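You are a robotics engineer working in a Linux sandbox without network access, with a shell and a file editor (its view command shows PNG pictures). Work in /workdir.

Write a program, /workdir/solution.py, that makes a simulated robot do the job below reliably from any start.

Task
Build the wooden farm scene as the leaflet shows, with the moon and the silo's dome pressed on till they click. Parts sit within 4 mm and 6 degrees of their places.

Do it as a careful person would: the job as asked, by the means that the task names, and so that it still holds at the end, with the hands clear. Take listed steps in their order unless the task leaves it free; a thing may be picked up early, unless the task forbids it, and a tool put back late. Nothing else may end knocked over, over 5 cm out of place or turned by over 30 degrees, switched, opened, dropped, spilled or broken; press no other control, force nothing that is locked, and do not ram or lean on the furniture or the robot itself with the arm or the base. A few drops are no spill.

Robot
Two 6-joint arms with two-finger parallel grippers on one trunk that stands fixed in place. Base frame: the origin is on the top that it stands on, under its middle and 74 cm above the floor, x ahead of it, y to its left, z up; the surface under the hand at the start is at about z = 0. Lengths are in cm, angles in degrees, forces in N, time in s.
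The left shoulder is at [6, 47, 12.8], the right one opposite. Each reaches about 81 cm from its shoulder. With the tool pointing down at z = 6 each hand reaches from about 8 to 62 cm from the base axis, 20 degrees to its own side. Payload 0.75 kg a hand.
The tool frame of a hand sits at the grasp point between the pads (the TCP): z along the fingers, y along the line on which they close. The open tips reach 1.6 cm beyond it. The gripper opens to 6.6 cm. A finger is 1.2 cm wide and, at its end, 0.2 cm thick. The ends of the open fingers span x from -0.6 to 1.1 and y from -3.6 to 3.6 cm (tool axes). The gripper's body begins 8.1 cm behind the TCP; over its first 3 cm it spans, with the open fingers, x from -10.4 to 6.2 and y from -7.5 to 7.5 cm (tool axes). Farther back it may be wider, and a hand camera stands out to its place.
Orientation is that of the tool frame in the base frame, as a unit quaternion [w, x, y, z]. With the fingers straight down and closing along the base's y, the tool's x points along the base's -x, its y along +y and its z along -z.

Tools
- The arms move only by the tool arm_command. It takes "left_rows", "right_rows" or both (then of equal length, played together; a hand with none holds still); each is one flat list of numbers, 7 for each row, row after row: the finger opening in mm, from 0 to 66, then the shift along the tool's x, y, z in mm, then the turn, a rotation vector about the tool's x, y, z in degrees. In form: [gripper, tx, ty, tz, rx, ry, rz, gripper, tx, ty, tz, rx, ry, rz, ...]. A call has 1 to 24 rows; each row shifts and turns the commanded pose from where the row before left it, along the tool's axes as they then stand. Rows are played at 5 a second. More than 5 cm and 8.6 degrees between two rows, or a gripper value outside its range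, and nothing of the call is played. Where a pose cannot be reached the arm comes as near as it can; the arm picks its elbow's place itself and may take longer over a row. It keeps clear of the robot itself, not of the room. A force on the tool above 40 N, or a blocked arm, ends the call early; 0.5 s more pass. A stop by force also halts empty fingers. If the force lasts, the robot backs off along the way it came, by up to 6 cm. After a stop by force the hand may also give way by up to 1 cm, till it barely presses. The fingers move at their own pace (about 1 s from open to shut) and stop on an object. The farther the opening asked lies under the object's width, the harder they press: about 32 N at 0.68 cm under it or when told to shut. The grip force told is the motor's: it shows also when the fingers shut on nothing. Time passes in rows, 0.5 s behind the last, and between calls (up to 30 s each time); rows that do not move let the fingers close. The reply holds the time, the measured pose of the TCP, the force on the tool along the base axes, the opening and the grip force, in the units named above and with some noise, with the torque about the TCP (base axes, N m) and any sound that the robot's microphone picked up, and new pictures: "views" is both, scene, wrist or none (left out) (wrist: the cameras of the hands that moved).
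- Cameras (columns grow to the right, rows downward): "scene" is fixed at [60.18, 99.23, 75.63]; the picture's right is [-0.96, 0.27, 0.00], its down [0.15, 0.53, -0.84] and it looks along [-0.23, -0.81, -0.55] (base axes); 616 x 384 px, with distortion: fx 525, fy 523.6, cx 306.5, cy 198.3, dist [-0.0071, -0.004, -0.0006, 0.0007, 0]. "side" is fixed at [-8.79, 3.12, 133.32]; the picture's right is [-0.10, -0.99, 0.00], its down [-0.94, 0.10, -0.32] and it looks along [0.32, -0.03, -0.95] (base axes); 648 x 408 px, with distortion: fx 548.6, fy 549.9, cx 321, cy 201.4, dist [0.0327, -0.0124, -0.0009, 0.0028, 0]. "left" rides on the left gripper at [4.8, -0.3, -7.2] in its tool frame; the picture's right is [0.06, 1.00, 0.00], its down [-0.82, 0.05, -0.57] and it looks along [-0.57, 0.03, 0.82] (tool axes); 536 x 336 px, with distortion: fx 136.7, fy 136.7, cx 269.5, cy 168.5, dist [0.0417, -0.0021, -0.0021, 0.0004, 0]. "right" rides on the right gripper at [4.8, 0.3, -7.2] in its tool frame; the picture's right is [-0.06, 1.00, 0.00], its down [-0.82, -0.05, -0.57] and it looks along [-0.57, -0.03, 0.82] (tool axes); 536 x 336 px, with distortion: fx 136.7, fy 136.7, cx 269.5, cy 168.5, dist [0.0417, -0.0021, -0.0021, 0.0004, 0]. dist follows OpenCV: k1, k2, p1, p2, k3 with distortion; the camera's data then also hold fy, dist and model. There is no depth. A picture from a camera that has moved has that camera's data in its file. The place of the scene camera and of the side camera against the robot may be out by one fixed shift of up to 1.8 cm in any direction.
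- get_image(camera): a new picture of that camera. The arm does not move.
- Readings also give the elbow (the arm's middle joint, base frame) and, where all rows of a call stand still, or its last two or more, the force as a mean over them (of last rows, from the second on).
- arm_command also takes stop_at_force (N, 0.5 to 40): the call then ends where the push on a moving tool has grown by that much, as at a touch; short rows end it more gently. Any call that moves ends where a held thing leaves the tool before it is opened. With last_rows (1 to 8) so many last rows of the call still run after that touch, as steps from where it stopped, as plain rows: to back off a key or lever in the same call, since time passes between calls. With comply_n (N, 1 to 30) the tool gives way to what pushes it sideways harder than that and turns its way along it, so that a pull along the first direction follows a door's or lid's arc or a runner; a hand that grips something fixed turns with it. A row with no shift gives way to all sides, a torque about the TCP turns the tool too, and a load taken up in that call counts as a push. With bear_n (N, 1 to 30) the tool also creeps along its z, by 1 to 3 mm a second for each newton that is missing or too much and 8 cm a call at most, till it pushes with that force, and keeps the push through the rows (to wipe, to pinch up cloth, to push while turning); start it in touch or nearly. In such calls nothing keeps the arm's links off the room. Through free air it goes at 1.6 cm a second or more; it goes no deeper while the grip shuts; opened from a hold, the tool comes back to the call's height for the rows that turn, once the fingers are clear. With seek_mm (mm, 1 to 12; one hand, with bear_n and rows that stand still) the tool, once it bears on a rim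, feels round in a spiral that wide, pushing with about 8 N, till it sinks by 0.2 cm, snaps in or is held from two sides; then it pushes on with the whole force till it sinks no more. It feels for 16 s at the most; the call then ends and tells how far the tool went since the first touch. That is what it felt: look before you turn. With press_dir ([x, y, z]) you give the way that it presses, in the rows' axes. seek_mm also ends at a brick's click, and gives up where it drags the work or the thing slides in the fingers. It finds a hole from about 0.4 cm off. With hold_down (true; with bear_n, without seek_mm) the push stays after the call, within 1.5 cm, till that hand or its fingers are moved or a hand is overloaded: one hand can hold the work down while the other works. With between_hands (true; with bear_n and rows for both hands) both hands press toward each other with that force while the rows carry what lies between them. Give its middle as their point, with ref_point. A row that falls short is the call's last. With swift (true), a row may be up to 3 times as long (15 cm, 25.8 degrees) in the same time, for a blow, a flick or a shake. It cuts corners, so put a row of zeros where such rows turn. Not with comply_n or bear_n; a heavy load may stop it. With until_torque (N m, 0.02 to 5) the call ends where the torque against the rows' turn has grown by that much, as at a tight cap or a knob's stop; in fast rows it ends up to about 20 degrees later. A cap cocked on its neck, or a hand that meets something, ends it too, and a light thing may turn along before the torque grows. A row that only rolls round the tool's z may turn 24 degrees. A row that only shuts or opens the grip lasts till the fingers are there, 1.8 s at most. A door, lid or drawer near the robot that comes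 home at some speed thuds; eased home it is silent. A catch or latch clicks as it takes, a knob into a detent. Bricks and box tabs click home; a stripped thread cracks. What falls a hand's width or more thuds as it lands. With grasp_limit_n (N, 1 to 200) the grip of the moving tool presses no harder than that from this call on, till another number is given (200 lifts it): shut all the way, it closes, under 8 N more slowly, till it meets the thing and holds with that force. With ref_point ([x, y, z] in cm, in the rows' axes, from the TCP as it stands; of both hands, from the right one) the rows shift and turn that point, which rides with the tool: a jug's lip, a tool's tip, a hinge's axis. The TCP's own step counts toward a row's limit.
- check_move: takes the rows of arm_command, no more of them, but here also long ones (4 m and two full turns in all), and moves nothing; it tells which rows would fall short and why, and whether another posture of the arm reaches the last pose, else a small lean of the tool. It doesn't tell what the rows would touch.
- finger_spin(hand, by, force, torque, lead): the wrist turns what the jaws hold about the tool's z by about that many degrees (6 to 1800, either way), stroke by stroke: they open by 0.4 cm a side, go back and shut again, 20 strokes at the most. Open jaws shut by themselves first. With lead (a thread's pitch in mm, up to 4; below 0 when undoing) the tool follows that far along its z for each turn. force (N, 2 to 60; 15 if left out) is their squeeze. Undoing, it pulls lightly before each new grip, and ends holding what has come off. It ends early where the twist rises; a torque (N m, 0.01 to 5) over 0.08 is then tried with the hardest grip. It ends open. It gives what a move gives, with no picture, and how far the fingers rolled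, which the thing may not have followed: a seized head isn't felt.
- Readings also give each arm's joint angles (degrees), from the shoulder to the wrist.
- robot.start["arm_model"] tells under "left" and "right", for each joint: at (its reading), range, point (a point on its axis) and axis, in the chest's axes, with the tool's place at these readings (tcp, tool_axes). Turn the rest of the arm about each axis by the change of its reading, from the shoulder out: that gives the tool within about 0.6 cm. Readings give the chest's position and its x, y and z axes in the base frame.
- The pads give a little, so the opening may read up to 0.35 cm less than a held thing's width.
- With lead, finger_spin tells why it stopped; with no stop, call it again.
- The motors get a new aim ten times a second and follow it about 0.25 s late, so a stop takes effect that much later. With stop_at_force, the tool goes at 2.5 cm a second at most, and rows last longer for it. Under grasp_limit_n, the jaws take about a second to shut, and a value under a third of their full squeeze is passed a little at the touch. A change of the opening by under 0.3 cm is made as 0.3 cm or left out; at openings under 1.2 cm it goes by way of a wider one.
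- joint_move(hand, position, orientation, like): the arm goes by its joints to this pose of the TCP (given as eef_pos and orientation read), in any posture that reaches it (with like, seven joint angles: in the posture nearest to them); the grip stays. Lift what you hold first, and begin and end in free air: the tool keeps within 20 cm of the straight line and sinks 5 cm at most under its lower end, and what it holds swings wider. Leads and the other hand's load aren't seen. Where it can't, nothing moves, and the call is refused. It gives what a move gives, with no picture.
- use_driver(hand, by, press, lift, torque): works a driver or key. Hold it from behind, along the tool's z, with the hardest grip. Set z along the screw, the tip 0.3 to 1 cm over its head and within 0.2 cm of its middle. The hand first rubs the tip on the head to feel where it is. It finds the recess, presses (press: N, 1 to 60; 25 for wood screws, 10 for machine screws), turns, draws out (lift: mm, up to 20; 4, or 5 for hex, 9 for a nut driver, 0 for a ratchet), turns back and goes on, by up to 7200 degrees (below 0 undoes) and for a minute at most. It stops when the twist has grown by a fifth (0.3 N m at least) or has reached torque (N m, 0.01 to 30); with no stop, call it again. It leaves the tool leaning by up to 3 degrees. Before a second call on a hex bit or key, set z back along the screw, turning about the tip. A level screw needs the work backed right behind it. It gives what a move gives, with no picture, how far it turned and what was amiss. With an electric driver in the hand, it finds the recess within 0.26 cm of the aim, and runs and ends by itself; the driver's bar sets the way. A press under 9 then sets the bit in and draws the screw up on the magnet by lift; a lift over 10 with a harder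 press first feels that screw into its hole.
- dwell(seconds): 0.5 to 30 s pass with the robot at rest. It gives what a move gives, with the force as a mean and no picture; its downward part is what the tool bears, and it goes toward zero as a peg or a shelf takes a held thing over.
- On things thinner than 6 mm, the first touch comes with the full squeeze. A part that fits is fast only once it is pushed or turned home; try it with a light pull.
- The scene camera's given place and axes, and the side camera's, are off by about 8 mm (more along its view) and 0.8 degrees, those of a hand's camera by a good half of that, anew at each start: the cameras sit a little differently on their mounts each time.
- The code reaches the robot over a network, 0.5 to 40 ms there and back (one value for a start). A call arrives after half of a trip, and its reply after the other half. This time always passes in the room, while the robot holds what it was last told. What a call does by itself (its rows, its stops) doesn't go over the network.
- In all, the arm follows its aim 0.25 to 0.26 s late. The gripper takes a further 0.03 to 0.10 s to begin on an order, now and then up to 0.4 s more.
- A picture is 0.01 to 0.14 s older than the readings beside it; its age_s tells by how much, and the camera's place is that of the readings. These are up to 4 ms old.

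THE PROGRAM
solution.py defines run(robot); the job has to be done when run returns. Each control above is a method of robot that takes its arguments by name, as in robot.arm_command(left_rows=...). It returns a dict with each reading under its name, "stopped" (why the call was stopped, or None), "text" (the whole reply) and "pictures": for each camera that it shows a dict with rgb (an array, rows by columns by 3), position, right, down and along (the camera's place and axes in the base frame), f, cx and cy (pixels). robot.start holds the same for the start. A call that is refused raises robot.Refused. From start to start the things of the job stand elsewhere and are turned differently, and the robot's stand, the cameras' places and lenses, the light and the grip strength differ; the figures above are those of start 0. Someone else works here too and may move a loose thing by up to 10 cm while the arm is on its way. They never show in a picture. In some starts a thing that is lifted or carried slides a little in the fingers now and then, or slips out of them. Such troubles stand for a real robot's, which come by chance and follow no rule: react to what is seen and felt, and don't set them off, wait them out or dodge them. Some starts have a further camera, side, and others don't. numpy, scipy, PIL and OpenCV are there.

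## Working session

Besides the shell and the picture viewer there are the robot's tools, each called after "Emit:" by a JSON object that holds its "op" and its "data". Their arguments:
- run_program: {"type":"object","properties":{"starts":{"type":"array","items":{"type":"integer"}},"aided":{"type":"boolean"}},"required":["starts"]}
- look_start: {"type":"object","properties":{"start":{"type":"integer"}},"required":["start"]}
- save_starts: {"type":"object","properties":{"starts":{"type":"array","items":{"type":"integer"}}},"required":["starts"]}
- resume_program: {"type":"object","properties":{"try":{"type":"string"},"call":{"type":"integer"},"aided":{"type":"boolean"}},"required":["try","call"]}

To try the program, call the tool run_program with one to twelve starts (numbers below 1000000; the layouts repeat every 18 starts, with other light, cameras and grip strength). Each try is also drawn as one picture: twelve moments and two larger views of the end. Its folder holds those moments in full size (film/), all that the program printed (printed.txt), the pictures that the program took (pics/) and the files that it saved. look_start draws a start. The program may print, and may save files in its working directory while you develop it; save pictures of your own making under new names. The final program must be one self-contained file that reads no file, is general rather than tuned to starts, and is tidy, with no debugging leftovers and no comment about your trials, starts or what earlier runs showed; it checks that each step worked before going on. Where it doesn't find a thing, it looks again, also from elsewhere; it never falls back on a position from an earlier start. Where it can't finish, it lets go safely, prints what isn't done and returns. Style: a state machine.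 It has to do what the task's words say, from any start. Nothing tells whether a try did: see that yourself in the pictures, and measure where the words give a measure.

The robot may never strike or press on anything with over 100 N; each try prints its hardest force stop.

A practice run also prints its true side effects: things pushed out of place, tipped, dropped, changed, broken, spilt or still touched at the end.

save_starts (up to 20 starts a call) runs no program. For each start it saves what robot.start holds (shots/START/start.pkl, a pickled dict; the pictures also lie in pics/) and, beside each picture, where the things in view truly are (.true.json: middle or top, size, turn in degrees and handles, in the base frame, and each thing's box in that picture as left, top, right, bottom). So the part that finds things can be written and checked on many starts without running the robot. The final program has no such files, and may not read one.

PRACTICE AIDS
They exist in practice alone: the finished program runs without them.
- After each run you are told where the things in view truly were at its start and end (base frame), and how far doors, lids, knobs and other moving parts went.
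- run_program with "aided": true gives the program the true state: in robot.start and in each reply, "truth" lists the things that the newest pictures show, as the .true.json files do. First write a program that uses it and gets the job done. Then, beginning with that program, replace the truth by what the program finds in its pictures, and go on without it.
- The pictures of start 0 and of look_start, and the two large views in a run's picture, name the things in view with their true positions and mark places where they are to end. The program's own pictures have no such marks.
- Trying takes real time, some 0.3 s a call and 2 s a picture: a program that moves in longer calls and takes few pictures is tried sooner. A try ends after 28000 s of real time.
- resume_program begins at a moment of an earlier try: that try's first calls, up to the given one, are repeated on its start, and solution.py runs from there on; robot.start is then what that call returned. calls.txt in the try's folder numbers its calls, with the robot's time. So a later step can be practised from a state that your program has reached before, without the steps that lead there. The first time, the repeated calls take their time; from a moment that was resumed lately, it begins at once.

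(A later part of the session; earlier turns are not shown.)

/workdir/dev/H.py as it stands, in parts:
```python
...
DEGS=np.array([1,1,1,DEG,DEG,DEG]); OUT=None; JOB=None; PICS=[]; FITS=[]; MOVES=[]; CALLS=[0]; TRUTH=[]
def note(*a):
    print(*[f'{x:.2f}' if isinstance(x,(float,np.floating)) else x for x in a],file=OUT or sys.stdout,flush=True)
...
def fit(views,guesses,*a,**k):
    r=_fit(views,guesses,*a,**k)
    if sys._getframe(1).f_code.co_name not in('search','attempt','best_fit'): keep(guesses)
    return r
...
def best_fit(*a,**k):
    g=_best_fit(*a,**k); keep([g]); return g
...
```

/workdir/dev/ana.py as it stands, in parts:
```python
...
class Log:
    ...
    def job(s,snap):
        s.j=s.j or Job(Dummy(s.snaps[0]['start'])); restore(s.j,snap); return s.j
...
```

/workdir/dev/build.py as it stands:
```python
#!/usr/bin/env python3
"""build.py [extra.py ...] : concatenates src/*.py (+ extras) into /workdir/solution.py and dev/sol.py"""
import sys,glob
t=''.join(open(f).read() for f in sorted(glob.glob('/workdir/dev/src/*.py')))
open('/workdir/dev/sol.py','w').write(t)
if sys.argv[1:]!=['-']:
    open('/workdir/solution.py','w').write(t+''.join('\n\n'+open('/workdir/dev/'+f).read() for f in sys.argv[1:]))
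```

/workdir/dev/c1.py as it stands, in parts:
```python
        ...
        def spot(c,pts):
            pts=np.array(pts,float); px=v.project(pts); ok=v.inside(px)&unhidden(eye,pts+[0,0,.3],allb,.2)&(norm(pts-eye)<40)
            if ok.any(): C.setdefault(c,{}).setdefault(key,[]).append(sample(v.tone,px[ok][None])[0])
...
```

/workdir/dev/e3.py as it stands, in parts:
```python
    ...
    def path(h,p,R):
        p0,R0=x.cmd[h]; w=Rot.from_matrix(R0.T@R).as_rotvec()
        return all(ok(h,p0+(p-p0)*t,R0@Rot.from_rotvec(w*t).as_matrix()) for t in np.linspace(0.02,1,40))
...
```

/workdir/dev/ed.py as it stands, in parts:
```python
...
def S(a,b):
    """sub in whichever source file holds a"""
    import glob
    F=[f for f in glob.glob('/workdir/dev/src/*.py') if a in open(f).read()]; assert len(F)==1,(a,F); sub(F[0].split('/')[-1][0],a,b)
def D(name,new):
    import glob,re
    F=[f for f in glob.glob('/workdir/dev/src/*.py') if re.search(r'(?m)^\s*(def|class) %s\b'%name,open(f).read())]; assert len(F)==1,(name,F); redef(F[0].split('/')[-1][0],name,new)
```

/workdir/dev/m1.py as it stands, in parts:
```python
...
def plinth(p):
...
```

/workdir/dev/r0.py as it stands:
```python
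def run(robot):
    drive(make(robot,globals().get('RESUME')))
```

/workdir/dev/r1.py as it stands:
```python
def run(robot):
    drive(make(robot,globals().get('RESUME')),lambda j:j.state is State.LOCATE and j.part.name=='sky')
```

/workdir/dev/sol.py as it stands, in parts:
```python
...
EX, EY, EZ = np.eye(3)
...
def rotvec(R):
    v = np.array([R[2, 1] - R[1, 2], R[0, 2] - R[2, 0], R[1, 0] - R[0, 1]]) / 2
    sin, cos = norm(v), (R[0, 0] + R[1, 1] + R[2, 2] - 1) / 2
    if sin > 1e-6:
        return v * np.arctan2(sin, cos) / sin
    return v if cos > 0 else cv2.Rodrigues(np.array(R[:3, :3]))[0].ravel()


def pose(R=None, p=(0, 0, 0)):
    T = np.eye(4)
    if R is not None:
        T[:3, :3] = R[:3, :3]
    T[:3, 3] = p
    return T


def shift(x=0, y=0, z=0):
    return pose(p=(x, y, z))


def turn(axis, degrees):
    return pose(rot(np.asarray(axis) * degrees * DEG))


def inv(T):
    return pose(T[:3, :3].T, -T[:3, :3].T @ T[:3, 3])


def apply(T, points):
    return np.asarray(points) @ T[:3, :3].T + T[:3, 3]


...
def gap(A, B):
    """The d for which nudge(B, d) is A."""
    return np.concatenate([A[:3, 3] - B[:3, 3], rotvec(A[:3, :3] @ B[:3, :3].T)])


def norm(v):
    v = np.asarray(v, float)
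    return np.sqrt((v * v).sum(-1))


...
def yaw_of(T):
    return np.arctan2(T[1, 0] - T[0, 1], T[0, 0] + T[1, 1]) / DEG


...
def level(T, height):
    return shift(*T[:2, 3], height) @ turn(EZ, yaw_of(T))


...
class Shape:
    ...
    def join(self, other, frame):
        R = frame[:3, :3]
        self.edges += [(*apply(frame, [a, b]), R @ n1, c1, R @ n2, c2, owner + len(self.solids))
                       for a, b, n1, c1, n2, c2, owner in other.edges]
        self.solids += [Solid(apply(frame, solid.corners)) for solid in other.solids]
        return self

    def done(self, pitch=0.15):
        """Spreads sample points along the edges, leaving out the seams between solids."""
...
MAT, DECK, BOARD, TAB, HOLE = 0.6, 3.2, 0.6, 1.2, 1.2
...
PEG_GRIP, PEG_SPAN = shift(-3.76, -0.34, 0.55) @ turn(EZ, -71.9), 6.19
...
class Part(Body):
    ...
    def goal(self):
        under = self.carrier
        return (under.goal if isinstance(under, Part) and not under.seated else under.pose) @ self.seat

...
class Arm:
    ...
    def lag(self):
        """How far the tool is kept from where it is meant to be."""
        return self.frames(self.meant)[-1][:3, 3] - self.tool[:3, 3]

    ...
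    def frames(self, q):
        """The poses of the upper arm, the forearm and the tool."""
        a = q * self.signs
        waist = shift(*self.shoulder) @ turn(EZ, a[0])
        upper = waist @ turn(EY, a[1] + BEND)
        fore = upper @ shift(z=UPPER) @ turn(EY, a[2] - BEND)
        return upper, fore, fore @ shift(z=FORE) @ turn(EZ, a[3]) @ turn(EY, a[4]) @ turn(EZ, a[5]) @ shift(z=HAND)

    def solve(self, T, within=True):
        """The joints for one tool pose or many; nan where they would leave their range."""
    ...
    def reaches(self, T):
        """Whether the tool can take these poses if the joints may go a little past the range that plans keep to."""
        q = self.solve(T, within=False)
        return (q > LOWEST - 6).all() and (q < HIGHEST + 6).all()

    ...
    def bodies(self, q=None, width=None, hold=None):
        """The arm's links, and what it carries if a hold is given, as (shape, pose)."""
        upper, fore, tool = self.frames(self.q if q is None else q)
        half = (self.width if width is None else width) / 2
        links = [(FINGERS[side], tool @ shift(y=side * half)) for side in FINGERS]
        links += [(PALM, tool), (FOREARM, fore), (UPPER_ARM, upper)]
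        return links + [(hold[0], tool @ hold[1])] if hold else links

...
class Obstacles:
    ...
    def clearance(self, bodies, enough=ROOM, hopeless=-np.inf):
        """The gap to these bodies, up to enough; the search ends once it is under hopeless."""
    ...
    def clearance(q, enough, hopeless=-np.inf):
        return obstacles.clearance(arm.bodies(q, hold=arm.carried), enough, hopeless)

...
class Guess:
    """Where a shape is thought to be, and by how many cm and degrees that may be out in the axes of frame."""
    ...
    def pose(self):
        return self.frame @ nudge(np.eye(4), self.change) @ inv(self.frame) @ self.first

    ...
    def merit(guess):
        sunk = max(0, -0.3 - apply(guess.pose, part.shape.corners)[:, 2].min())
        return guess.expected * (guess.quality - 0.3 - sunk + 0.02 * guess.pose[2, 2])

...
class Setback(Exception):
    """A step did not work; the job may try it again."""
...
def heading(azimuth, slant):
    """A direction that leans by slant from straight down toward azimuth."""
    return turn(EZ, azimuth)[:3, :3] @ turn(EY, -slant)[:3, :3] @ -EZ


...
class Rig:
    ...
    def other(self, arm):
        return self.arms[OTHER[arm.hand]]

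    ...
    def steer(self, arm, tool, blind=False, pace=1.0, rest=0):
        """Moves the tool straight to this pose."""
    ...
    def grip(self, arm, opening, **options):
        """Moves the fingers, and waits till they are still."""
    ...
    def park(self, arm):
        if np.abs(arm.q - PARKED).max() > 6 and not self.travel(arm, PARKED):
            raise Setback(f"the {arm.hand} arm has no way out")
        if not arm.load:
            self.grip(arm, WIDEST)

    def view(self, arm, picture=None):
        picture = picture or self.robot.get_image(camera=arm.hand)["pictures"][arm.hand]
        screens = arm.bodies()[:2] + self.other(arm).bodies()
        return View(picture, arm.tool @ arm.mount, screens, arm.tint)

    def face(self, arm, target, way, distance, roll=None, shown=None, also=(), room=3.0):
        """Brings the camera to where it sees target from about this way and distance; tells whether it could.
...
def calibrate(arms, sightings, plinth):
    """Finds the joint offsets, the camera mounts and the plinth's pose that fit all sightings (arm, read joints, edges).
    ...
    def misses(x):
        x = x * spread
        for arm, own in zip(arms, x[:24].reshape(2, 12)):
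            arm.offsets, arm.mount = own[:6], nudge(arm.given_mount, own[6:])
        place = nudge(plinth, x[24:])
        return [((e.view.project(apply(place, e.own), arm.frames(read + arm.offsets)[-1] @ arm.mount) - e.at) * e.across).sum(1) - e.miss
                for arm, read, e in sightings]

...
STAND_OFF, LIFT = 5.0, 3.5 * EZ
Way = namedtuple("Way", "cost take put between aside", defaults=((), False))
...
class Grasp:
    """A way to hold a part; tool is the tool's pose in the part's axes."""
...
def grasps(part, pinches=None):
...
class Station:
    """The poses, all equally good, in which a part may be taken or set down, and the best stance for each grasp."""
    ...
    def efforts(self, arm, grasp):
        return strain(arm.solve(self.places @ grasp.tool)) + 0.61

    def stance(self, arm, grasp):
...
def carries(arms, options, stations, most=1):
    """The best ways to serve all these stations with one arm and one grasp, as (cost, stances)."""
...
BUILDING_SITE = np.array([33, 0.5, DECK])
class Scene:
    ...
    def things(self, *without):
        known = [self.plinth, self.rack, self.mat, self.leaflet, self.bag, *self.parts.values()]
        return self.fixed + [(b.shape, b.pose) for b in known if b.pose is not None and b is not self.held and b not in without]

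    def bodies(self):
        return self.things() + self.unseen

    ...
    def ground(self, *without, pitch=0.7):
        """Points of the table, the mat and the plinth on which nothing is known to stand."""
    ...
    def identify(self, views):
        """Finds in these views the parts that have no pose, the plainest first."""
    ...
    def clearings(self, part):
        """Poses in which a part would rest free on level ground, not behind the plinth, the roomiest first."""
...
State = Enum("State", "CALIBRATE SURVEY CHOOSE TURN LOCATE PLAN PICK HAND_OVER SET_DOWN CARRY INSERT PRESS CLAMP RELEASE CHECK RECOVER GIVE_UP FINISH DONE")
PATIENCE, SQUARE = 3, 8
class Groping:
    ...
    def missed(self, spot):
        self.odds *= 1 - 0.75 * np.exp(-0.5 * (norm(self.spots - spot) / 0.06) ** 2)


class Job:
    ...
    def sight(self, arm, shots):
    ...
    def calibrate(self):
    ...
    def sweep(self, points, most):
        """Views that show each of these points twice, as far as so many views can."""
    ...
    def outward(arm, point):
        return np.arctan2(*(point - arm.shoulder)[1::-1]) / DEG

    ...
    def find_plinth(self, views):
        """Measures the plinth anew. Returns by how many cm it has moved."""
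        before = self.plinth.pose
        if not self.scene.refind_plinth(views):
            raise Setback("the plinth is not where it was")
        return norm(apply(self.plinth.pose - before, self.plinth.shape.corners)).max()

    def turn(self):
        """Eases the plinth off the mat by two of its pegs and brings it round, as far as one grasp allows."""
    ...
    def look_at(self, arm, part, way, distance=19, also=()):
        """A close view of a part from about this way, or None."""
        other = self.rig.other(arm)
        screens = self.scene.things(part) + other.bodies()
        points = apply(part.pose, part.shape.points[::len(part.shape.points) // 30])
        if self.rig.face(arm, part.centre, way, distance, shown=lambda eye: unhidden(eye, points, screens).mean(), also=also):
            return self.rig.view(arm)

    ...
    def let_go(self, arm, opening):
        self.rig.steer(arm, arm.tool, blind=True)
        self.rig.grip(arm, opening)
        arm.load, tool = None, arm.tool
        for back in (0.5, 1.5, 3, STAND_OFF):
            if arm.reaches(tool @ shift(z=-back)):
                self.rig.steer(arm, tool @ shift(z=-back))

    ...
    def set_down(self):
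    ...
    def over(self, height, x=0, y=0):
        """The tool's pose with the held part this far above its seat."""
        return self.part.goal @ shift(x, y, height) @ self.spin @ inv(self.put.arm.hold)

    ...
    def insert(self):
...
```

```bash
cd /workdir/dev && python3 - <<'EOF'
from ed import *
S("import functools\n","import contextlib\nimport functools\n")
S("""        pull = 0
        for place in [plinth.pose] * 4 + path[(count - 1) % 2:count:2]:
            if abs(arm.width - PEG_SPAN) > 0.2:
                break
""","""        if abs(arm.width - PEG_SPAN) > 0.2:
            raise Setback("the fingers did not close on the plinth's pegs")
        pull, square, askew = 0, arm.width, abs(self.scene.askew)
        for place in [plinth.pose] * 4 + path[(count - 1) % 2:count:2]:
            if arm.width < square - 0.035:
                break
""")
S("""        note("turned", self.find_plinth([rig.view(arm)]), self.scene.askew, plinth.pose[:3, 3])
""","""        self.find_plinth([rig.view(arm)])
        if abs(self.scene.askew) > askew - 5:
            raise Setback("the plinth does not turn")
""")
S("""        guesses = [best_fit(views, whole.done(), [plinth.pose], (1, 1, 0.05, 0.1, 0.1, 5), others)]""",
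"""        guesses = [best_fit(views, whole.done(), [level(plinth.pose, DECK)], (1, 1, 0.03, 0.1, 0.1, 5), others)]""")
S("""shift(x, y) @ plinth.pose, (3, 3, 0.05, 0.1, 0.1, 15)""","""shift(x, y) @ guesses[0].first, (3, 3, 0.03, 0.1, 0.1, 15)""")
S('RELEASE CHECK RECOVER','RELEASE CHECK INSPECT RECOVER')
D('step','''
    def step(self):
        try:
            self.state = getattr(self, self.state.name.lower())()
        except self.mishaps as mishap:
            note("SETBACK", self.state.name, self.part and self.part.name, mishap, "" if isinstance(mishap, Setback) else traceback.format_exc()[-700:])
            self.trouble = mishap if self.state is not State.RECOVER else self.trouble
            self.setbacks[self.part] += 1
            self.state = State.RECOVER if self.setbacks[self.part] <= PATIENCE else State.GIVE_UP

    @property
    def elsewhere(self):
        """By how many degrees to go round for a look, so that no two attempts see a part from the same side."""
        return (0, 30, -30, 60, -60)[self.setbacks[self.part] % 5]
''')
S("PATIENCE, SQUARE = 3, 8","PATIENCE, SQUARE = 5, 8")
S("""        self.sightings, self.setbacks, self.trouble = [], Counter(), None
""","""        self.sightings, self.setbacks, self.trouble = [], Counter(), None
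        self.mishaps = Setback, robot.Refused, ValueError
""")
S("""                    self.plinth.pose, misses = calibrate(self.arms, self.sightings, first)
""","""                    self.plinth.pose, misses = calibrate(self.arms, self.sightings, first)
                    if misses.max() > 0.6:
                        raise Setback("the views of the plinth do not agree")
        note("misses", misses.max(), len(misses))
""")
S("""        self.plinth.pose = max(patches, key=lambda patch: patch[0])[1]
        for arm in self.arms[::-1]:
            self.sight(arm, [(0, 15, 31, 0), (70, 35, 34, 80), (-70, 35, 34, -80), (0, 45, 38, 20)])
""","""        area, place = max(patches, key=lambda patch: patch[0])
        self.plinth.pose = place if area > 60 and not self.setbacks else shift(35, self.elsewhere / 3, DECK)
        self.sightings = []
        for arm in self.arms[::-1]:
            self.sight(arm, [(0, 15, 31, 0), (70, 35, 34, 80), (-70, 35, 34, -80), (0, 45, 38, 20)])
""")
S("""        note("misses", misses.max(), len(misses))
""","""        if sum(owner is arm for owner, _, _ in self.sightings) < 2:
            raise Setback("the plinth is not found")
        note("misses", misses.max(), len(misses))
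""")
S("self.look_at(arm, part, heading(outward + side, 45)","self.look_at(arm, part, heading(outward + side + self.elsewhere / 2, 45)")
S("""+ 0.4 * back - 0.8 * EZ)
""","""+ 0.4 * back - 0.8 * EZ)
        way = apply(turn(EZ, self.elsewhere), way)
""")
S("""        for body, found in under.items():
            scene.move(body, found.pose)
""","""        note("pq", under[self.plinth].quality, under[self.plinth].expected, under[part.carrier].quality, under[part.carrier].expected)
        if under[self.plinth].quality < 0.4 and self.find_plinth(views) > 0.5:
            raise Setback("the plinth has moved")
        for body, found in under.items():
            scene.move(body, found.pose)
""")
S("""            if helper.width < 2.3:
                break
            groping.missed(spot[:2])
            rig.grip(helper, stance.opening)
            rig.steer(arm, self.over(part.depth + 0.9), blind=True)
        rig.steer(arm, shift(*-0.35 * part.goal[:3, 2]) @ arm.tool, blind=True)
        rig.grip(helper, 0)
        part.clicked = "snap" in rig.heard
        note("clamped" if part.clicked else "NB no snap", helper.width, helper.squeeze)
        rig.grip(helper, 5)
        for back in (1, 3, 5, 8):
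            rig.steer(helper, stance.tool @ shift(z=-back))
        return State.RELEASE
""","""            if helper.width < 2.3:
                rig.steer(arm, shift(*-0.35 * part.goal[:3, 2]) @ arm.tool, blind=True)
                rig.grip(helper, 0)
                part.clicked = "snap" in rig.heard
                note("clamped" if part.clicked else "NB no snap", helper.width, helper.squeeze)
            if part.clicked:
                break
            groping.missed(spot[:2])
            rig.grip(helper, stance.opening)
            rig.steer(arm, self.over(part.depth + 0.9), blind=True)
        else:
            raise Setback("the moon does not click")
        rig.grip(helper, 5)
        for back in (1, 3, 5, 8):
            rig.steer(helper, stance.tool @ shift(z=-back))
        return State.RELEASE
""")
S("""        if not self.due:
            return State.FINISH
""","""        if not self.due:
            return State.INSPECT
""")
S("""    def recover(self):""",'''    def inspect(self):
        """Looks over the finished scene; a part that is no longer at its place becomes due again."""
        rig, scene, views = self.rig, self.scene, []
        for arm in self.arms:
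            rig.park(rig.other(arm))
            for azimuth, slant in ((self.outward(arm, self.plinth.centre), 45), (yaw_of(self.plinth.pose) + 90, 25)):
                if rig.face(arm, self.plinth.centre + 4 * EZ, heading(azimuth, slant), 24):
                    views.append(rig.view(arm))
        self.find_plinth(views)
        for part in self.parts.values():
            guess = Guess(part.shape, part.pose, part.play, part.pose)
            fit(views, [guess], scene.things(part), (3, 2, 1.5))
            note("NB final" if guess.quality < 0.45 else "final", part.name, guess.quality, guess.expected, gap(inv(part.goal) @ guess.pose, np.eye(4)) / DEGS)
            part.seated = part.clicked or guess.quality > 0.25 or guess.expected < 15
            if not part.seated:
                self.part = part
                raise Setback(f"the {part.name} is no longer at its place")
        return State.FINISH

    def recover(self):''')
S("""                if arm in holders and (len(holders) == 1 or arm is self.put.arm):
""","""                if arm in holders and (len(holders) == 1 or arm is self.put.arm):
                    rig.steer(arm, arm.tool, blind=True)
""")
S("""        if not holders:
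            return State.LOCATE if part else State.SURVEY if self.calibrated else State.CALIBRATE
        return State.PLAN
""","""        if part:
            return State.PLAN if holders else State.LOCATE
        return State.SURVEY if self.calibrated else State.CALIBRATE
""")
D('survey','''
    def survey(self):
        """Looks for the parts that have no known pose: first where they are likely to be, then all over the table."""
        scene, views = self.scene, []
        points = scene.ground(pitch=3) + 1.5 * EZ
        likely = norm((points - self.last_seen)[:, :2]) < 16 if self.part else apply(inv(scene.rack.pose), points)[:, 0] > 14
        for region in (likely, ~likely, likely):
            if scene.missing:
                views += self.sweep(points[region], 14)
                scene.unseen = []
                scene.identify(views)
        if scene.missing:
            raise Setback(f"the {scene.missing[0].name} is not found")
        return State.CHOOSE
''')
S("""    def move(self, body""",'''    @property
    def missing(self):
        return [part for part in self.parts.values() if part.pose is None]

    def move(self, body''')
S("for part in self.parts.values() if part.pose is None}, set()","for part in self.missing}, set()")
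S("+ 50 * (-1) ** len(views), 20)","+ 50 * (-1) ** len(views) + self.elsewhere, 20)")
S("""        return min(ways, key=lambda way: way.cost, default=None)
""",'''        if not ways and (early or holds):
            return self.way_out(part, arms)
        return min(ways, key=lambda way: way.cost, default=None)

    def way_out(self, part, arms):
        """Any way to bring a part, resting or held, to a clearing."""
        obstacles = Obstacles(self.things(part))
        stations, options = [Station(self.clearings(part), obstacles, LIFT)], grasps(part)
        if self.held:
            arms = [arm for arm in arms if arm.load]
            options = [Grasp(inv(arm.hold), arm.grasp.pinch) for arm in arms]
        else:
            stations.insert(0, Station(part.pose @ part.turns, obstacles, LIFT))
        return next((Way(cost, stances[0], stances[-1], aside=True) for cost, stances in carries(arms, options, stations)), None)
''')
S("self.places, self.obstacles, self.lift = np.array(places), obstacles, np.array(lift)","self.places, self.obstacles, self.lift = np.reshape(places, (-1, 4, 4)), obstacles, np.array(lift)")
S("sum(s.efforts(arm, grasp).min() for s in stations)","sum(s.efforts(arm, grasp).min(initial=np.inf) for s in stations)")
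S("""        merit[(room < 1.5) | (rim < part.shape.radius) | (apply(inv(self.plinth.pose), points)[:, 1] > 8)] = -np.inf
""","""        x, y, z = apply(inv(self.plinth.pose), points).T
        swept = np.minimum(np.hypot(x, y), norm(points - BUILDING_SITE)) < self.plinth.shape.radius + part.shape.radius + 2
        barred = swept if abs(self.askew) > SQUARE else (z > -1) | ((y > 8) & (np.abs(x) < 22))
        merit[(room < 1.5) | (rim < part.shape.radius) | barred] = -np.inf
""")
S("PATIENCE, SQUARE = 5, 8","PATIENCE = 5")
S("LIKE = 0.45\n","LIKE, SQUARE = 0.45, 8\n")
D('give_up','''
    def give_up(self):
        """Says what is left, and sets down what is held: in a clearing, or else on what lies under it."""
        print(f"Stopped because {self.trouble}. Not done: {', '.join(part.name for part in self.due) or 'the last look'}.")
        with contextlib.suppress(*self.mishaps):
            self.recover()
            way = self.scene.held and self.scene.way_out(self.part, self.arms)
            if way:
                self.put = way.put
                self.set_down()
        for arm in self.arms:
            with contextlib.suppress(*self.mishaps):
                while arm.load and arm.lag[2] > -0.8:
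                    self.rig.steer(arm, shift(z=-0.5) @ arm.frames(arm.meant)[-1], blind=True)
            with contextlib.suppress(*self.mishaps):
                if arm.load:
                    self.let_go(arm, arm.width + 1)
        return State.FINISH
''')
D('finish','''
    def finish(self):
        for arm in 2 * self.arms:
            with contextlib.suppress(*self.mishaps):
                self.rig.park(arm)
        return State.DONE
''')
EOF
python3 build.py H.py r0.py; python3 t3.py 10 5
```

```text
10 sky:l1.3/18 moo:r3.6/81 wh:l3.8/63 ph:lr5.4/72 gh:l4.0/63 hou:r1.4/0 sil:r1.5/9 bar:l3.0/36 hr:r1.9/0 dom:l2.5/9 br:r2.7/27 tf:r2.9/27 lf:r2.0/36 rf:rA7.3/42 at:r2.1/27 cow:l2.3/0 lf:l2.1/9 rf:l2.1/9 18
5 [barn 4.9] sky:l1.3/18 moo:r3.6/81 wh:l3.8/63 ph:lr7.3/54 gh:l4.1/63 hou:r1.3/9 sil:r1.4/9 bar:l2.4/36 hr:r1.8/0 dom:l2.5/9 br:r2.5/18 tf:r2.9/54 lf:r1.8/27 rf:r5.6/72 at:r1.9/27 cow:l2.3/9 lf:l2.1/9 rf:l2.1/9 14
```

```bash
cd /workdir/dev && python3 - <<'EOF'
from ed import *
S("""        if not self.due:
            return State.INSPECT
        self.part, *later = self.due
""","""        self.part, *later = self.due or [None]
        if not self.part:
            return State.INSPECT
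""")
S("""        if self.find_plinth([rig.view(arm)]) > 1:
            return State.CHOOSE
""","""        if self.find_plinth([rig.view(arm)]) > 1:
            raise Setback("the plinth has moved")
""")
S("""        if not self.way:
""","""        self.setbacks[part] += bool(self.way and self.way.aside)
        if not self.way or self.setbacks[part] > PATIENCE:
""")
EOF
python3 build.py H.py r0.py
```

```text
(no output)
```

Emit:
{"op": "run_program", "data": {"starts": [42,44,45,46,48,49,51], "aided": true}}

```text
start 42: the program ran to its end; ended at 446 s after 286 calls; force stops 0; side effects: none; picture: runs/029_start42/film.png
truly, at the start (base frame, cm): farm plinth middle [35.0, 3.0, 2.5], turned -90.0 degrees; night sky panel middle [51.6, 30.0, 8.4], turned -90.0 degrees; wide hill middle [44.5, 30.0, 5.3], turned -90.0 degrees; dark green hill middle [38.0, 36.5, 3.7], turned -90.0 degrees; ploughed hill middle [38.0, 23.5, 3.4], turned -90.0 degrees; picket fence middle [31.5, 36.0, 2.6], turned -90.0 degrees; picket fence middle [31.5, 25.0, 2.6], turned -90.0 degrees; wooden cow middle [25.0, 30.4, 3.0], turned -90.0 degrees; tall fir middle [50.3, 1.6, 5.0], turned 171.0 degrees; short fir middle [41.0, -23.4, 4.0], turned 7.0 degrees; short fir middle [44.8, -25.8, 4.0], turned -174.0 degrees; autumn tree middle [52.9, -19.6, 3.3], turned 112.0 degrees; wooden barn middle [50.0, 8.5, 2.8], turned -140.0 degrees; barn roof middle [23.7, -16.1, 2.1], turned -112.0 degrees; wooden house middle [38.1, -34.8, 3.0], turned -79.0 degrees; house roof middle [32.4, -21.6, 2.1], turned 71.0 degrees
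truly, at the end (base frame, cm): farm plinth middle [35.0, 3.0, 2.5], turned -90.0 degrees; night sky panel middle [42.4, 3.0, 9.7], turned -90.0 degrees; wide hill middle [44.5, 30.0, 5.3], turned -90.0 degrees; dark green hill middle [38.0, 36.5, 3.7], turned -90.0 degrees; ploughed hill middle [38.0, 23.5, 3.4], turned -90.0 degrees; picket fence middle [31.5, 36.0, 2.6], turned -90.0 degrees; picket fence middle [31.5, 25.0, 2.6], turned -90.0 degrees; wooden cow middle [25.0, 30.4, 3.0], turned -90.0 degrees; tall fir middle [50.3, 1.6, 5.0], turned 171.0 degrees; short fir middle [41.0, -23.4, 4.0], turned 7.0 degrees; short fir middle [44.8, -25.8, 4.0], turned -174.0 degrees; autumn tree middle [52.9, -19.6, 3.3], turned 112.0 degrees; wooden barn middle [14.5, -7.1, 2.2], turned 135.0 degrees; barn roof middle [23.7, -16.1, 2.1], turned -112.0 degrees; wooden house middle [38.1, -34.8, 3.0], turned -79.0 degrees; house roof middle [32.4, -21.6, 2.1], turned 71.0 degrees
Stopped because no hand can bring the moon to its place. Not done: moon, wide hill, ploughed hill, green hill, house, silo, barn, house roof, dome, barn roof, tall fir, left fir, right fir, autumn tree, cow, left fence, right fence.

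start 44: the program ran to its end; ended at 436 s after 272 calls; force stops 0; side effects: none; picture: runs/029_start44/film.png
truly, at the start (base frame, cm): farm plinth middle [35.2, 3.5, 2.5], turned -90.0 degrees; night sky panel middle [52.0, 30.5, 8.4], turned -90.0 degrees; wide hill middle [44.8, 30.5, 5.3], turned -90.0 degrees; dark green hill middle [38.4, 37.0, 3.7], turned -90.0 degrees; ploughed hill middle [38.3, 24.0, 3.4], turned -90.0 degrees; picket fence middle [31.9, 36.5, 2.6], turned -90.0 degrees; picket fence middle [31.8, 25.5, 2.6], turned -90.0 degrees; wooden cow middle [25.3, 30.9, 3.0], turned -90.0 degrees; tall fir middle [49.6, -6.6, 5.0], turned 150.0 degrees; short fir middle [44.9, -19.1, 4.0], turned 76.0 degrees; short fir middle [47.8, -37.9, 3.4], turned 116.0 degrees; autumn tree middle [37.9, -37.7, 2.7], turned 13.0 degrees; wooden barn middle [52.3, 11.0, 2.8], turned -18.0 degrees; barn roof middle [19.3, -17.7, 1.8], turned 144.0 degrees; wooden house middle [56.3, -31.9, 2.8], turned 21.0 degrees; house roof middle [30.6, -35.1, 2.1], turned -76.0 degrees
truly, at the end (base frame, cm): farm plinth middle [35.2, 3.5, 2.5], turned -90.0 degrees; night sky panel middle [42.7, 3.5, 9.7], turned -90.0 degrees; wide hill middle [44.8, 30.5, 5.3], turned -90.0 degrees; dark green hill middle [38.4, 37.0, 3.7], turned -90.0 degrees; ploughed hill middle [38.3, 24.0, 3.4], turned -90.0 degrees; picket fence middle [31.9, 36.5, 2.6], turned -90.0 degrees; picket fence middle [31.8, 25.5, 2.6], turned -90.0 degrees; wooden cow middle [25.3, 30.9, 3.0], turned -90.0 degrees; tall fir middle [49.6, -6.6, 5.0], turned 150.0 degrees; short fir middle [44.9, -19.1, 4.0], turned 75.0 degrees; short fir middle [47.8,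 -37.9, 3.4], turned 116.0 degrees; autumn tree middle [37.9, -37.7, 2.7], turned 13.0 degrees; wooden barn middle [52.3, 11.0, 2.8], turned -18.0 degrees; barn roof middle [19.3, -17.7, 1.8], turned 144.0 degrees; wooden house middle [56.3, -31.9, 2.8], turned 21.0 degrees; house roof middle [30.6, -35.1, 2.1], turned -76.0 degrees
Stopped because no hand can bring the moon to its place. Not done: moon, wide hill, ploughed hill, green hill, house, silo, barn, house roof, dome, barn roof, tall fir, left fir, right fir, autumn tree, cow, left fence, right fence.

start 45: the program ran to its end; ended at 1965 s after 1480 calls; force stops 0; side effects: none; picture: runs/029_start45/film.png
truly, at the start (base frame, cm): farm plinth middle [40.9, -3.5, 2.5], turned -175.0 degrees; night sky panel middle [51.6, 25.0, 8.4], turned -90.0 degrees; wide hill middle [44.5, 25.0, 5.3], turned -90.0 degrees; dark green hill middle [38.0, 31.5, 3.7], turned -90.0 degrees; ploughed hill middle [38.0, 18.5, 3.4], turned -90.0 degrees; picket fence middle [31.5, 31.0, 2.6], turned -90.0 degrees; picket fence middle [31.5, 20.0, 2.6], turned -90.0 degrees; wooden cow middle [25.0, 25.4, 3.0], turned -90.0 degrees; tall fir middle [47.9, -19.8, 5.0], turned 77.0 degrees; short fir middle [51.3, -40.9, 4.0], turned -124.0 degrees; short fir middle [53.5, -30.8, 4.0], turned 140.0 degrees; autumn tree middle [40.5, -39.0, 3.3], turned 57.0 degrees; wooden barn middle [41.5, -22.0, 2.8], turned -90.0 degrees; barn roof middle [33.0, -22.0, 2.1], turned -90.0 degrees; wooden house middle [34.8, -27.9, 3.0], turned 4.0 degrees; house roof middle [19.7, -27.9, 1.8], turned 82.0 degrees
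truly, at the end (base frame, cm): farm plinth middle [31.1, -1.1, 2.5], turned -95.0 degrees; night sky panel middle [38.5, -1.8, 9.7], turned -95.0 degrees; wide hill middle [36.4, -1.6, 6.6], turned -95.0 degrees; dark green hill middle [34.7, 4.1, 5.0], turned -95.0 degrees; ploughed hill middle [33.8, -6.9, 4.7], turned -94.0 degrees; picket fence middle [24.1, 7.0, 3.9], turned -95.0 degrees; picket fence middle [22.9, -8.0, 3.9], turned -95.0 degrees; wooden cow middle [23.9, -0.2, 4.3], turned -95.0 degrees; tall fir middle [30.9, -11.1, 6.3], turned 56.0 degrees; short fir middle [25.7, -10.7, 5.3], turned -81.0 degrees; short fir middle [27.3, 9.2, 5.3], turned 150.0 degrees; autumn tree middle [27.4, -2.0, 4.5], turned -52.0 degrees; wooden barn middle [30.8, 5.1, 5.4], turned -95.0 degrees; barn roof middle [30.8, 5.1, 8.3], turned 85.0 degrees; wooden house middle [29.3, -6.2, 5.6], turned -95.0 degrees; house roof middle [29.3, -6.2, 8.7], turned -95.0 degrees

start 46: the program ran to its end; ended at 2518 s after 1950 calls; force stops 0; side effects: none; picture: runs/029_start46/film.png
truly, at the start (base frame, cm): farm plinth middle [35.0, 3.0, 2.5], turned -90.0 degrees; night sky panel middle [51.6, 30.0, 8.4], turned -90.0 degrees; wide hill middle [44.5, 30.0, 5.3], turned -90.0 degrees; dark green hill middle [38.0, 36.5, 3.7], turned -90.0 degrees; ploughed hill middle [38.0, 23.5, 3.4], turned -90.0 degrees; picket fence middle [31.5, 36.0, 2.6], turned -90.0 degrees; picket fence middle [31.5, 25.0, 2.6], turned -90.0 degrees; wooden cow middle [25.0, 30.4, 3.0], turned -90.0 degrees; tall fir middle [50.0, -5.0, 5.0], turned 71.0 degrees; short fir middle [40.5, -33.4, 4.0], turned 156.0 degrees; short fir middle [62.7, -31.4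, 1.2], turned 67.0 degrees; autumn tree middle [48.8, -34.1, 3.3], turned 120.0 degrees; wooden barn middle [52.5, 13.0, 2.8], turned 161.0 degrees; barn roof middle [33.0, -17.0, 2.1], turned -90.0 degrees; wooden house middle [34.0, -34.7, 3.0], turned 53.0 degrees; house roof middle [19.2, -22.8, 1.7], turned 90.0 degrees
truly, at the end (base frame, cm): farm plinth middle [35.0, 3.0, 2.5], turned -90.0 degrees; night sky panel middle [42.5, 3.0, 9.7], turned -90.0 degrees; wide hill middle [40.3, 3.0, 6.6], turned -90.0 degrees; dark green hill middle [38.2, 8.5, 5.0], turned -90.0 degrees; ploughed hill middle [38.2, -2.5, 4.7], turned -90.0 degrees; picket fence middle [27.4, 10.5, 3.9], turned -91.0 degrees; picket fence middle [27.4, -4.4, 3.9], turned -90.0 degrees; wooden cow middle [27.8, 3.4, 4.3], turned -90.0 degrees; tall fir middle [35.6, -7.0, 6.3], turned 20.0 degrees; short fir middle [30.4, -6.9, 5.3], turned -165.0 degrees; short fir middle [30.4, 13.0, 5.3], turned 43.0 degrees; autumn tree middle [31.4, 1.8, 4.5], turned -25.0 degrees; wooden barn middle [34.3, 9.2, 5.4], turned -90.0 degrees; barn roof middle [34.3, 9.2, 8.3], turned -90.0 degrees; wooden house middle [33.6, -2.2, 5.6], turned -91.0 degrees; house roof middle [33.6, -2.2, 8.7], turned 89.0 degrees

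start 48: the program ran to its end; ended at 2315 s after 1756 calls; force stops 0; side effects: none; picture: runs/029_start48/film.png
truly, at the start (base frame, cm): farm plinth middle [35.0, -2.0, 2.5], turned -90.0 degrees; night sky panel middle [51.6, 25.0, 8.4], turned -90.0 degrees; wide hill middle [44.5, 25.0, 5.3], turned -90.0 degrees; dark green hill middle [38.0, 31.5, 3.7], turned -90.0 degrees; ploughed hill middle [38.0, 18.5, 3.4], turned -90.0 degrees; picket fence middle [31.5, 31.0, 2.6], turned -90.0 degrees; picket fence middle [31.5, 20.0, 2.6], turned -90.0 degrees; wooden cow middle [25.0, 25.4, 3.0], turned -90.0 degrees; tall fir middle [48.6, 0.7, 5.0], turned 174.0 degrees; short fir middle [55.9, -32.6, 3.4], turned -163.0 degrees; short fir middle [45.8, -29.5, 4.0], turned 87.0 degrees; autumn tree middle [41.8, -24.1, 3.3], turned -9.0 degrees; wooden barn middle [33.8, -22.4, 2.8], turned 162.0 degrees; barn roof middle [32.6, -30.2, 2.1], turned -3.0 degrees; wooden house middle [49.6, -40.8, 3.0], turned 114.0 degrees; house roof middle [18.3, -26.4, 1.8], turned 140.0 degrees
truly, at the end (base frame, cm): farm plinth middle [35.1, -1.9, 2.5], turned -90.0 degrees; night sky panel middle [42.5, -2.0, 9.7], turned -90.0 degrees; wide hill middle [40.4, -1.9, 6.6], turned -90.0 degrees; dark green hill middle [38.3, 3.6, 5.0], turned -90.0 degrees; ploughed hill middle [38.3, -7.4, 4.7], turned -90.0 degrees; picket fence middle [27.5, 5.5, 3.9], turned 90.0 degrees; picket fence middle [27.5, -9.4, 3.9], turned -90.0 degrees; wooden cow middle [27.8, -1.7, 4.4], turned -90.0 degrees; tall fir middle [35.7, -11.9, 6.3], turned 114.0 degrees; short fir middle [30.5, -11.9, 5.3], turned -110.0 degrees; short fir middle [30.5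, 8.1, 5.3], turned -16.0 degrees; autumn tree middle [31.4, -3.1, 4.5], turned -23.0 degrees; wooden barn middle [34.3, 4.3, 5.4], turned -90.0 degrees; barn roof middle [34.2, 4.3, 8.3], turned 90.0 degrees; wooden house middle [33.7, -7.1, 5.6], turned -90.0 degrees; house roof middle [33.7, -7.1, 8.7], turned 90.0 degrees

start 49: the program ran to its end; ended at 1849 s after 1482 calls; force stops 0; side effects: none; picture: runs/029_start49/film.png
truly, at the start (base frame, cm): farm plinth middle [35.0, 3.0, 2.5], turned -90.0 degrees; night sky panel middle [51.6, 30.0, 8.4], turned -90.0 degrees; wide hill middle [44.5, 30.0, 5.3], turned -90.0 degrees; dark green hill middle [38.0, 36.5, 3.7], turned -90.0 degrees; ploughed hill middle [38.0, 23.5, 3.4], turned -90.0 degrees; picket fence middle [31.5, 36.0, 2.6], turned -90.0 degrees; picket fence middle [31.5, 25.0, 2.6], turned -90.0 degrees; wooden cow middle [25.0, 30.4, 3.0], turned -90.0 degrees; tall fir middle [48.3, -15.6, 5.0], turned 35.0 degrees; short fir middle [36.0, -33.0, 4.0], turned -86.0 degrees; short fir middle [48.0, -29.5, 4.0], turned -5.0 degrees; autumn tree middle [40.9, -36.5, 3.3], turned 167.0 degrees; wooden barn middle [49.4, 9.4, 2.8], turned 143.0 degrees; barn roof middle [29.6, -35.1, 2.1], turned 174.0 degrees; wooden house middle [55.6, -32.6, 2.9], turned 133.0 degrees; house roof middle [32.4, -21.9, 2.1], turned -150.0 degrees
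truly, at the end (base frame, cm): farm plinth middle [34.9, 3.0, 2.5], turned -90.0 degrees; night sky panel middle [42.4, 3.0, 9.7], turned -90.0 degrees; wide hill middle [40.3, 3.0, 6.6], turned -90.0 degrees; dark green hill middle [38.2, 8.5, 5.0], turned -90.0 degrees; ploughed hill middle [38.2, -2.5, 4.7], turned -90.0 degrees; picket fence middle [27.4, 10.5, 3.9], turned 90.0 degrees; picket fence middle [27.3, -4.5, 3.9], turned -90.0 degrees; wooden cow middle [27.8, 3.3, 4.3], turned -90.0 degrees; tall fir middle [35.5, -7.0, 6.3], turned 55.0 degrees; short fir middle [30.3, -7.0, 5.3], turned -65.0 degrees; short fir middle [30.4, 13.0, 5.3], turned 26.0 degrees; autumn tree middle [31.4, 1.8, 4.5], turned -140.0 degrees; wooden barn middle [34.1, 9.2, 5.4], turned -90.0 degrees; barn roof middle [34.1, 9.2, 8.3], turned -90.0 degrees; wooden house middle [33.5, -2.2, 5.6], turned -90.0 degrees; house roof middle [33.5, -2.2, 8.7], turned -93.0 degrees

start 51: the program ran to its end; ended at 591 s after 426 calls; force stops 0; side effects: none; picture: runs/029_start51/film.png
truly, at the start (base frame, cm): farm plinth middle [38.2, 1.9, 2.5], turned 100.0 degrees; night sky panel middle [51.6, 30.0, 8.4], turned -90.0 degrees; wide hill middle [44.5, 30.0, 5.3], turned -90.0 degrees; dark green hill middle [38.0, 36.5, 3.7], turned -90.0 degrees; ploughed hill middle [38.0, 23.5, 3.4], turned -90.0 degrees; picket fence middle [31.5, 36.0, 2.6], turned -90.0 degrees; picket fence middle [31.5, 25.0, 2.6], turned -90.0 degrees; wooden cow middle [25.0, 30.4, 3.0], turned -90.0 degrees; tall fir middle [53.8, -4.1, 5.0], turned 135.0 degrees; short fir middle [37.5, -23.1, 4.0], turned -179.0 degrees; short fir middle [54.3, -21.4, 4.0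], turned 60.0 degrees; autumn tree middle [54.5, -36.2, 3.3], turned -114.0 degrees; wooden barn middle [41.5, -17.0, 2.8], turned -90.0 degrees; barn roof middle [32.5, -35.3, 2.1], turned 68.0 degrees; wooden house middle [44.5, -27.2, 3.0], turned 42.0 degrees; house roof middle [13.2, -19.4, 1.5], turned -90.0 degrees
truly, at the end (base frame, cm): farm plinth middle [30.3, 1.4, 2.5], turned -105.0 degrees; night sky panel middle [37.5, -0.5, 9.7], turned -105.0 degrees; wide hill middle [44.5, 30.0, 5.3], turned -90.0 degrees; dark green hill middle [38.0, 36.5, 3.7], turned -90.0 degrees; ploughed hill middle [38.0, 23.5, 3.4], turned -90.0 degrees; picket fence middle [31.5, 36.0, 2.6], turned -90.0 degrees; picket fence middle [31.5, 25.0, 2.6], turned -90.0 degrees; wooden cow middle [25.0, 30.4, 3.0], turned -90.0 degrees; tall fir middle [53.8, -4.1, 5.0], turned 135.0 degrees; short fir middle [37.5, -23.1, 4.0], turned -179.0 degrees; short fir middle [54.3, -21.4, 4.0], turned 60.0 degrees; autumn tree middle [54.5, -36.2, 3.3], turned -114.0 degrees; wooden barn middle [41.5, -17.0, 2.8], turned -90.0 degrees; barn roof middle [32.5, -35.3, 2.1], turned 68.0 degrees; wooden house middle [44.5, -27.2, 3.0], turned 42.0 degrees; house roof middle [13.2, -19.4, 1.5], turned -90.0 degrees
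Stopped because no hand can bring the moon to its place. Not done: moon, wide hill, ploughed hill, green hill, house, silo, barn, house roof, dome, barn roof, tall fir, left fir, right fir, autumn tree, cow, left fence, right fence.
```

```bash
cd /workdir/dev && ./b
```

```text
029_start42 bar:aside sky:l1 <222 CLAMP moon the moon has shifted in the fingers> <263 PLAN moon no hand can bring the moon to its place> <263 PLAN moon no hand can bring the moon to its place> <263 PLAN moon no hand can bring the moon to its place> <263 PLAN moon no hand can bring the moon to its place> <263 PLAN moon no hand can bring the moon to its place> calls 279
029_start44 <57 SURVEY None the right arm has no way out> sky:l1 <205 CLAMP moon the moon has shifted in the fingers> <247 PLAN moon no hand can bring the moon to its place> <247 PLAN moon no hand can bring the moon to its place> <247 PLAN moon no hand can bring the moon to its place> <247 PLAN moon no hand can bring the moon to its place> <247 PLAN moon no hand can bring the moon to its place> calls 263
029_start45 <99 NB tow left 28 28 20> <132 NB tow left 24 24 0> <164 NB tow left 18 18 0> <164 STOPPED 185 stopped in row 3 (left hand): the held thing left the tool> <164 TURN None the left arm was stopped on its way> <185 NB tow left 17 17 0> <185 TURN None the plinth has moved> <190 NB tow left 17 17 0> <190 STOPPED 213 stopped in row 3 (left hand): the held thing left the tool> <190 TURN None the left arm was stopped on its way> <242 INSERT sky the sky has shifted in the fingers> sky:aside <262 NB tow left 14 14 0> sky:l1 <366 PICK moon the right arm was stopped on its way> <382 PICK moon the right arm was stopped on its way> moo:r1(0.82 0.03 3.09) wh:l1 ph:lr1 gh:l1 hou:r2 sil:r1 bar:r1 <850 LOCATE house roof the house roof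 is not where it was> hrf:r1 <969 NB snap at -0.80> dom:r2(0.89 0.12 3.77) brf:r1 tfr:r1 lfr:r1 rfr:r1 at:r1 cow:l1 lfe:l1 rfe:l2 calls 1478
029_start46 sky:l1 moo:r6 wh:l2 ph:lr2 gh:l1 hou:r3 sil:r4 bar:l1 hrf:r1 <856 PRESS dome the dome does not click> <885 PRESS dome the dome does not click> <967 NB snap at -2.60> dom:l6 brf:r10 tfr:r3 lfr:r1 <1252 LOCATE right fir the right fir is not where it was> ?right fir 0.50 1 36.2 -1.87 5.12 101 <1265 LOCATE right fir the right fir is not where it was> rfr:l4 at:r2(0.84 0.23 1.09) cow:l1 lfe:l1 rfe:l10 <1708 NB final left fir 0.10 112.50 0.03 0.12 -0.15 -0.29 1.18 105.83> <1708 INSPECT left fir the left fir is no longer at its place> <1727 LOCATE left fir the left fir is not where it was> ?left fir 0.54 3 30.65 -5.46 2.87 1 <1744 LOCATE left fir the left fir is not where it was> lfr:aside lfr:l1(0.54 0.27 8.84) <1920 CHECK left fir the left fir does not sit right> calls 1948
029_start48 tfr:aside sky:l2 <205 PICK moon the right arm was stopped on its way> <229 PICK moon the right arm was stopped on its way> <254 PICK moon the right arm was stopped on its way> <278 PICK moon the right arm was stopped on its way> <302 PICK moon the right arm was stopped on its way> <327 PICK moon the right arm was stopped on its way> <327 SKIP moon> wh:l1 ph:lr1 gh:l1 hou:r2 sil:r2 bar:r4 hrf:r2 <864 PRESS dome the dome does not click> <893 PRESS dome the dome does not click> <915 INSERT dome the dome does not go in> <1108 LOCATE dome the dome is not where it was> <1138 PLAN dome no hand can bring the dome to its place> <1144 PLAN dome no hand can bring the dome to its place> <1144 SKIP dome> brf:r23 tfr:r1 lfr:r2 rfr:r1 at:r1 cow:l5(0.58 0.16 4.03) lfe:l1 rfe:l3 <1671 NB final silo 0.10 211.25 0.14 -0.84 -0.13 -0. -0.08 -90.91> <1671 INSPECT silo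 the silo is no longer at its place> <1690 LOCATE silo the silo is not where it was> <1721 PLAN silo no hand can bring the silo to its place> <1727 PLAN silo no hand can bring the silo to its place> <1733 PLAN silo no hand can bring the silo to its place> <1739 PLAN silo no hand can bring the silo to its place> <1739 SKIP silo> <1739 NB final dome 0.00 0.00 25.84 3.22 -9.31 2.59 -0.16 179.77> calls 1754
029_start49 sky:l1 moo:r4 wh:l1 ph:lr1 gh:l6 hou:r3 sil:r1 bar:l1 hrf:r3 <842 NB snap at -1.60> dom:r1(0.88 0.03 4.26) brf:r2 tfr:r1 lfr:r1 rfr:r1 at:r2 cow:l2 lfe:l1(0.84 0.19 3.03) rfe:l14 calls 1480
029_start51 <101 NB tow right 28 45 10> <135 NB tow left 39 39 0> <168 NB tow left 36 36 0> <206 NB tow left 17 17 0> <206 STOPPED 228 stopped in row 3 (left hand): the held thing left the tool> <206 TURN None the left arm was stopped on its way> <228 NB tow left 15 15 0> <228 STOPPED 252 stopped in row 3 (left hand): the held thing left the tool> <228 TURN None the left arm was stopped on its way> sky:l3 <363 CLAMP moon the moon has shifted in the fingers> <403 PLAN moon no hand can bring the moon to its place> <403 PLAN moon no hand can bring the moon to its place> <403 PLAN moon no hand can bring the moon to its place> <403 PLAN moon no hand can bring the moon to its place> <403 PLAN moon no hand can bring the moon to its place> calls 419
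```

```bash
cd /workdir/dev && cat > w <<'EOF'
#!/bin/bash
# w RUN FROM TO : notes between two call numbers
awk -v a=$2 -v b=$3 '/^==/{c=$(NF-2)} c>=a&&c<=b' /workdir/runs/$1*/notes.txt | grep -v "${4:-^zzz}" | sed 's/  */ /g; s/\[ /[/g; s/ \]/]/g; s/ cpu.*//' | cut -c1-${5:-150}
EOF
chmod +x w; ./w 029_start42 195 263; echo; ./w 029_start48 205 205; python3 - <<'EOF'
from ana import *
L=Log('029_start48')
print([(m[1],m[2][0][:230]) for m in L.moves if m[0]=='text' and 205<m[1]<230])
s=[s for s in L.snaps if s['state']=='PICK' and s['part']=='moon'][0]; print(s['parts']['moon']['pose'][:3,3])
EOF
```

```text
== PLAN moon call 200
plan right right False 4.09 98.81 5.60
== PICK moon call 200
again 0.76 47.01 60.50 [-0.08 -0.02 0.08 -0.15 0.42 0.48]
grip 3.30 32.70 [0. 0.08 0.16 -0.08 0.42 -0.05]
== CARRY moon call 217
== CLAMP moon call 222
in hand 0.77 76.00 [-0.06 0. -0.08 0. 0.05 -0.01]
measure 0.76 [0.01 0.01 -0.04 -0.02 0.05 0.] 0.68 [0.23 0.08 0.03 -0.04 -0.02 -0.37]
pq 0.92 221.25 0.68 238.50
clamp 1.36 18.25 [2.89 -0.9 13.31]
in hand 0.52 86.00 [-0.03 0.01 0. -0.24 2.05 0.07]
measure 0.53 [0.02 0. -0. -0.07 -1.47 0.01] 0.70 [-0.04 -0.01 -0.03 0.07 -0.04 -0.19]
pq 0.90 265.00 0.70 358.25
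hop [-0.01 -0.05 0.14] 2.35
in hand 0.60 87.00 [-0.08 0.02 -0.02 -1.06 6.96 0.27]
measure 0.62 [0.04 0.02 -0.16 -0.69 0.73 0.21] 0.64 [0.07 -0.01 0.01 -0.11 -0.09 0.03]
pq 0.90 249.00 0.64 355.00
SETBACK CLAMP moon the moon has shifted in the fingers 
== RECOVER moon call 252
== PLAN moon call 263
SETBACK PLAN moon no hand can bring the moon to its place 
== RECOVER moon call 263
== PLAN moon call 263
SETBACK PLAN moon no hand can bring the moon to its place 
== RECOVER moon call 263
== PLAN moon call 263
SETBACK PLAN moon no hand can bring the moon to its place 
== RECOVER moon call 263
== PLAN moon call 263
SETBACK PLAN moon no hand can bring the moon to its place 
== RECOVER moon call 263
== PLAN moon call 263
SETBACK PLAN moon no hand can bring the moon to its place 
== GIVE_UP moon call 263

== PLAN moon call 205
plan right right False 9.15 105.59 5.60
== PICK moon call 205
again 0.75 38.24 52.75 [-0.01 -0.02 0.05 -1. -0.49 -0.48]
SETBACK PICK moon the right arm was stopped on its way 
[(214, "right hand out of reach, approached as far as the arm can: row 1 (row 1: the arm would meet the robot's body; short by 0.3 cm and 0.0 degrees)")]
[ 11.9  -34.89  -0.18]
```

```bash
cd /workdir/dev && cat > x.py <<'EOF'
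from ana import *
for r in ('029_start42','029_start44','029_start51'):
    L=Log(r)
    s=[s for s in L.snaps if s['state']=='RECOVER' and s['part']=='moon'][0]; j=L.job(s); S=j.scene; p=j.part; a=[a for a in j.arms if a.load][0]
    k=np.argmin([norm(rotvec(inv(p.goal@T)@p.pose)) for T in p.turns]); T=p.goal@p.turns[k]@inv(a.hold); q=a.solve(T,False)
    print(r,q,a.reaches(T),[round(Obstacles(S.things()).clearance([b]),2) for b in a.bodies(q)],'tool z',T[:3,2],'y',T[:3,1])
    s=[s for s in L.snaps if s['state']=='PLAN' and s['part']=='moon'][1]; j=L.job(s); print(len(S.clearings(p)),S.held and S.held.name,[a.load and a.load.name for a in j.arms],S.way_out(p,j.arms))
    print([c[:3,3] for c in S.clearings(p)[:96:24]])
EOF
python3 x.py | sed 's/np.float64//g'
```

```text
Traceback (most recent call last):
  File "/workdir/dev/x.py", line 4, in <module>
    s=[s for s in L.snaps if s['state']=='RECOVER' and s['part']=='moon'][0]; j=L.job(s); S=j.scene; p=j.part; a=[a for a in j.arms if a.load][0]
                                                                                ~~~~~^^^
  File "/workdir/dev/ana.py", line 11, in job
    s.j=s.j or Job(Dummy(s.snaps[0]['start'])); restore(s.j,snap); return s.j
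               ~~~^^^^^^^^^^^^^^^^^^^^^^^^^^^^
  File "<string>", line 1627, in __init__
AttributeError: 'Dummy' object has no attribute 'Refused'
```

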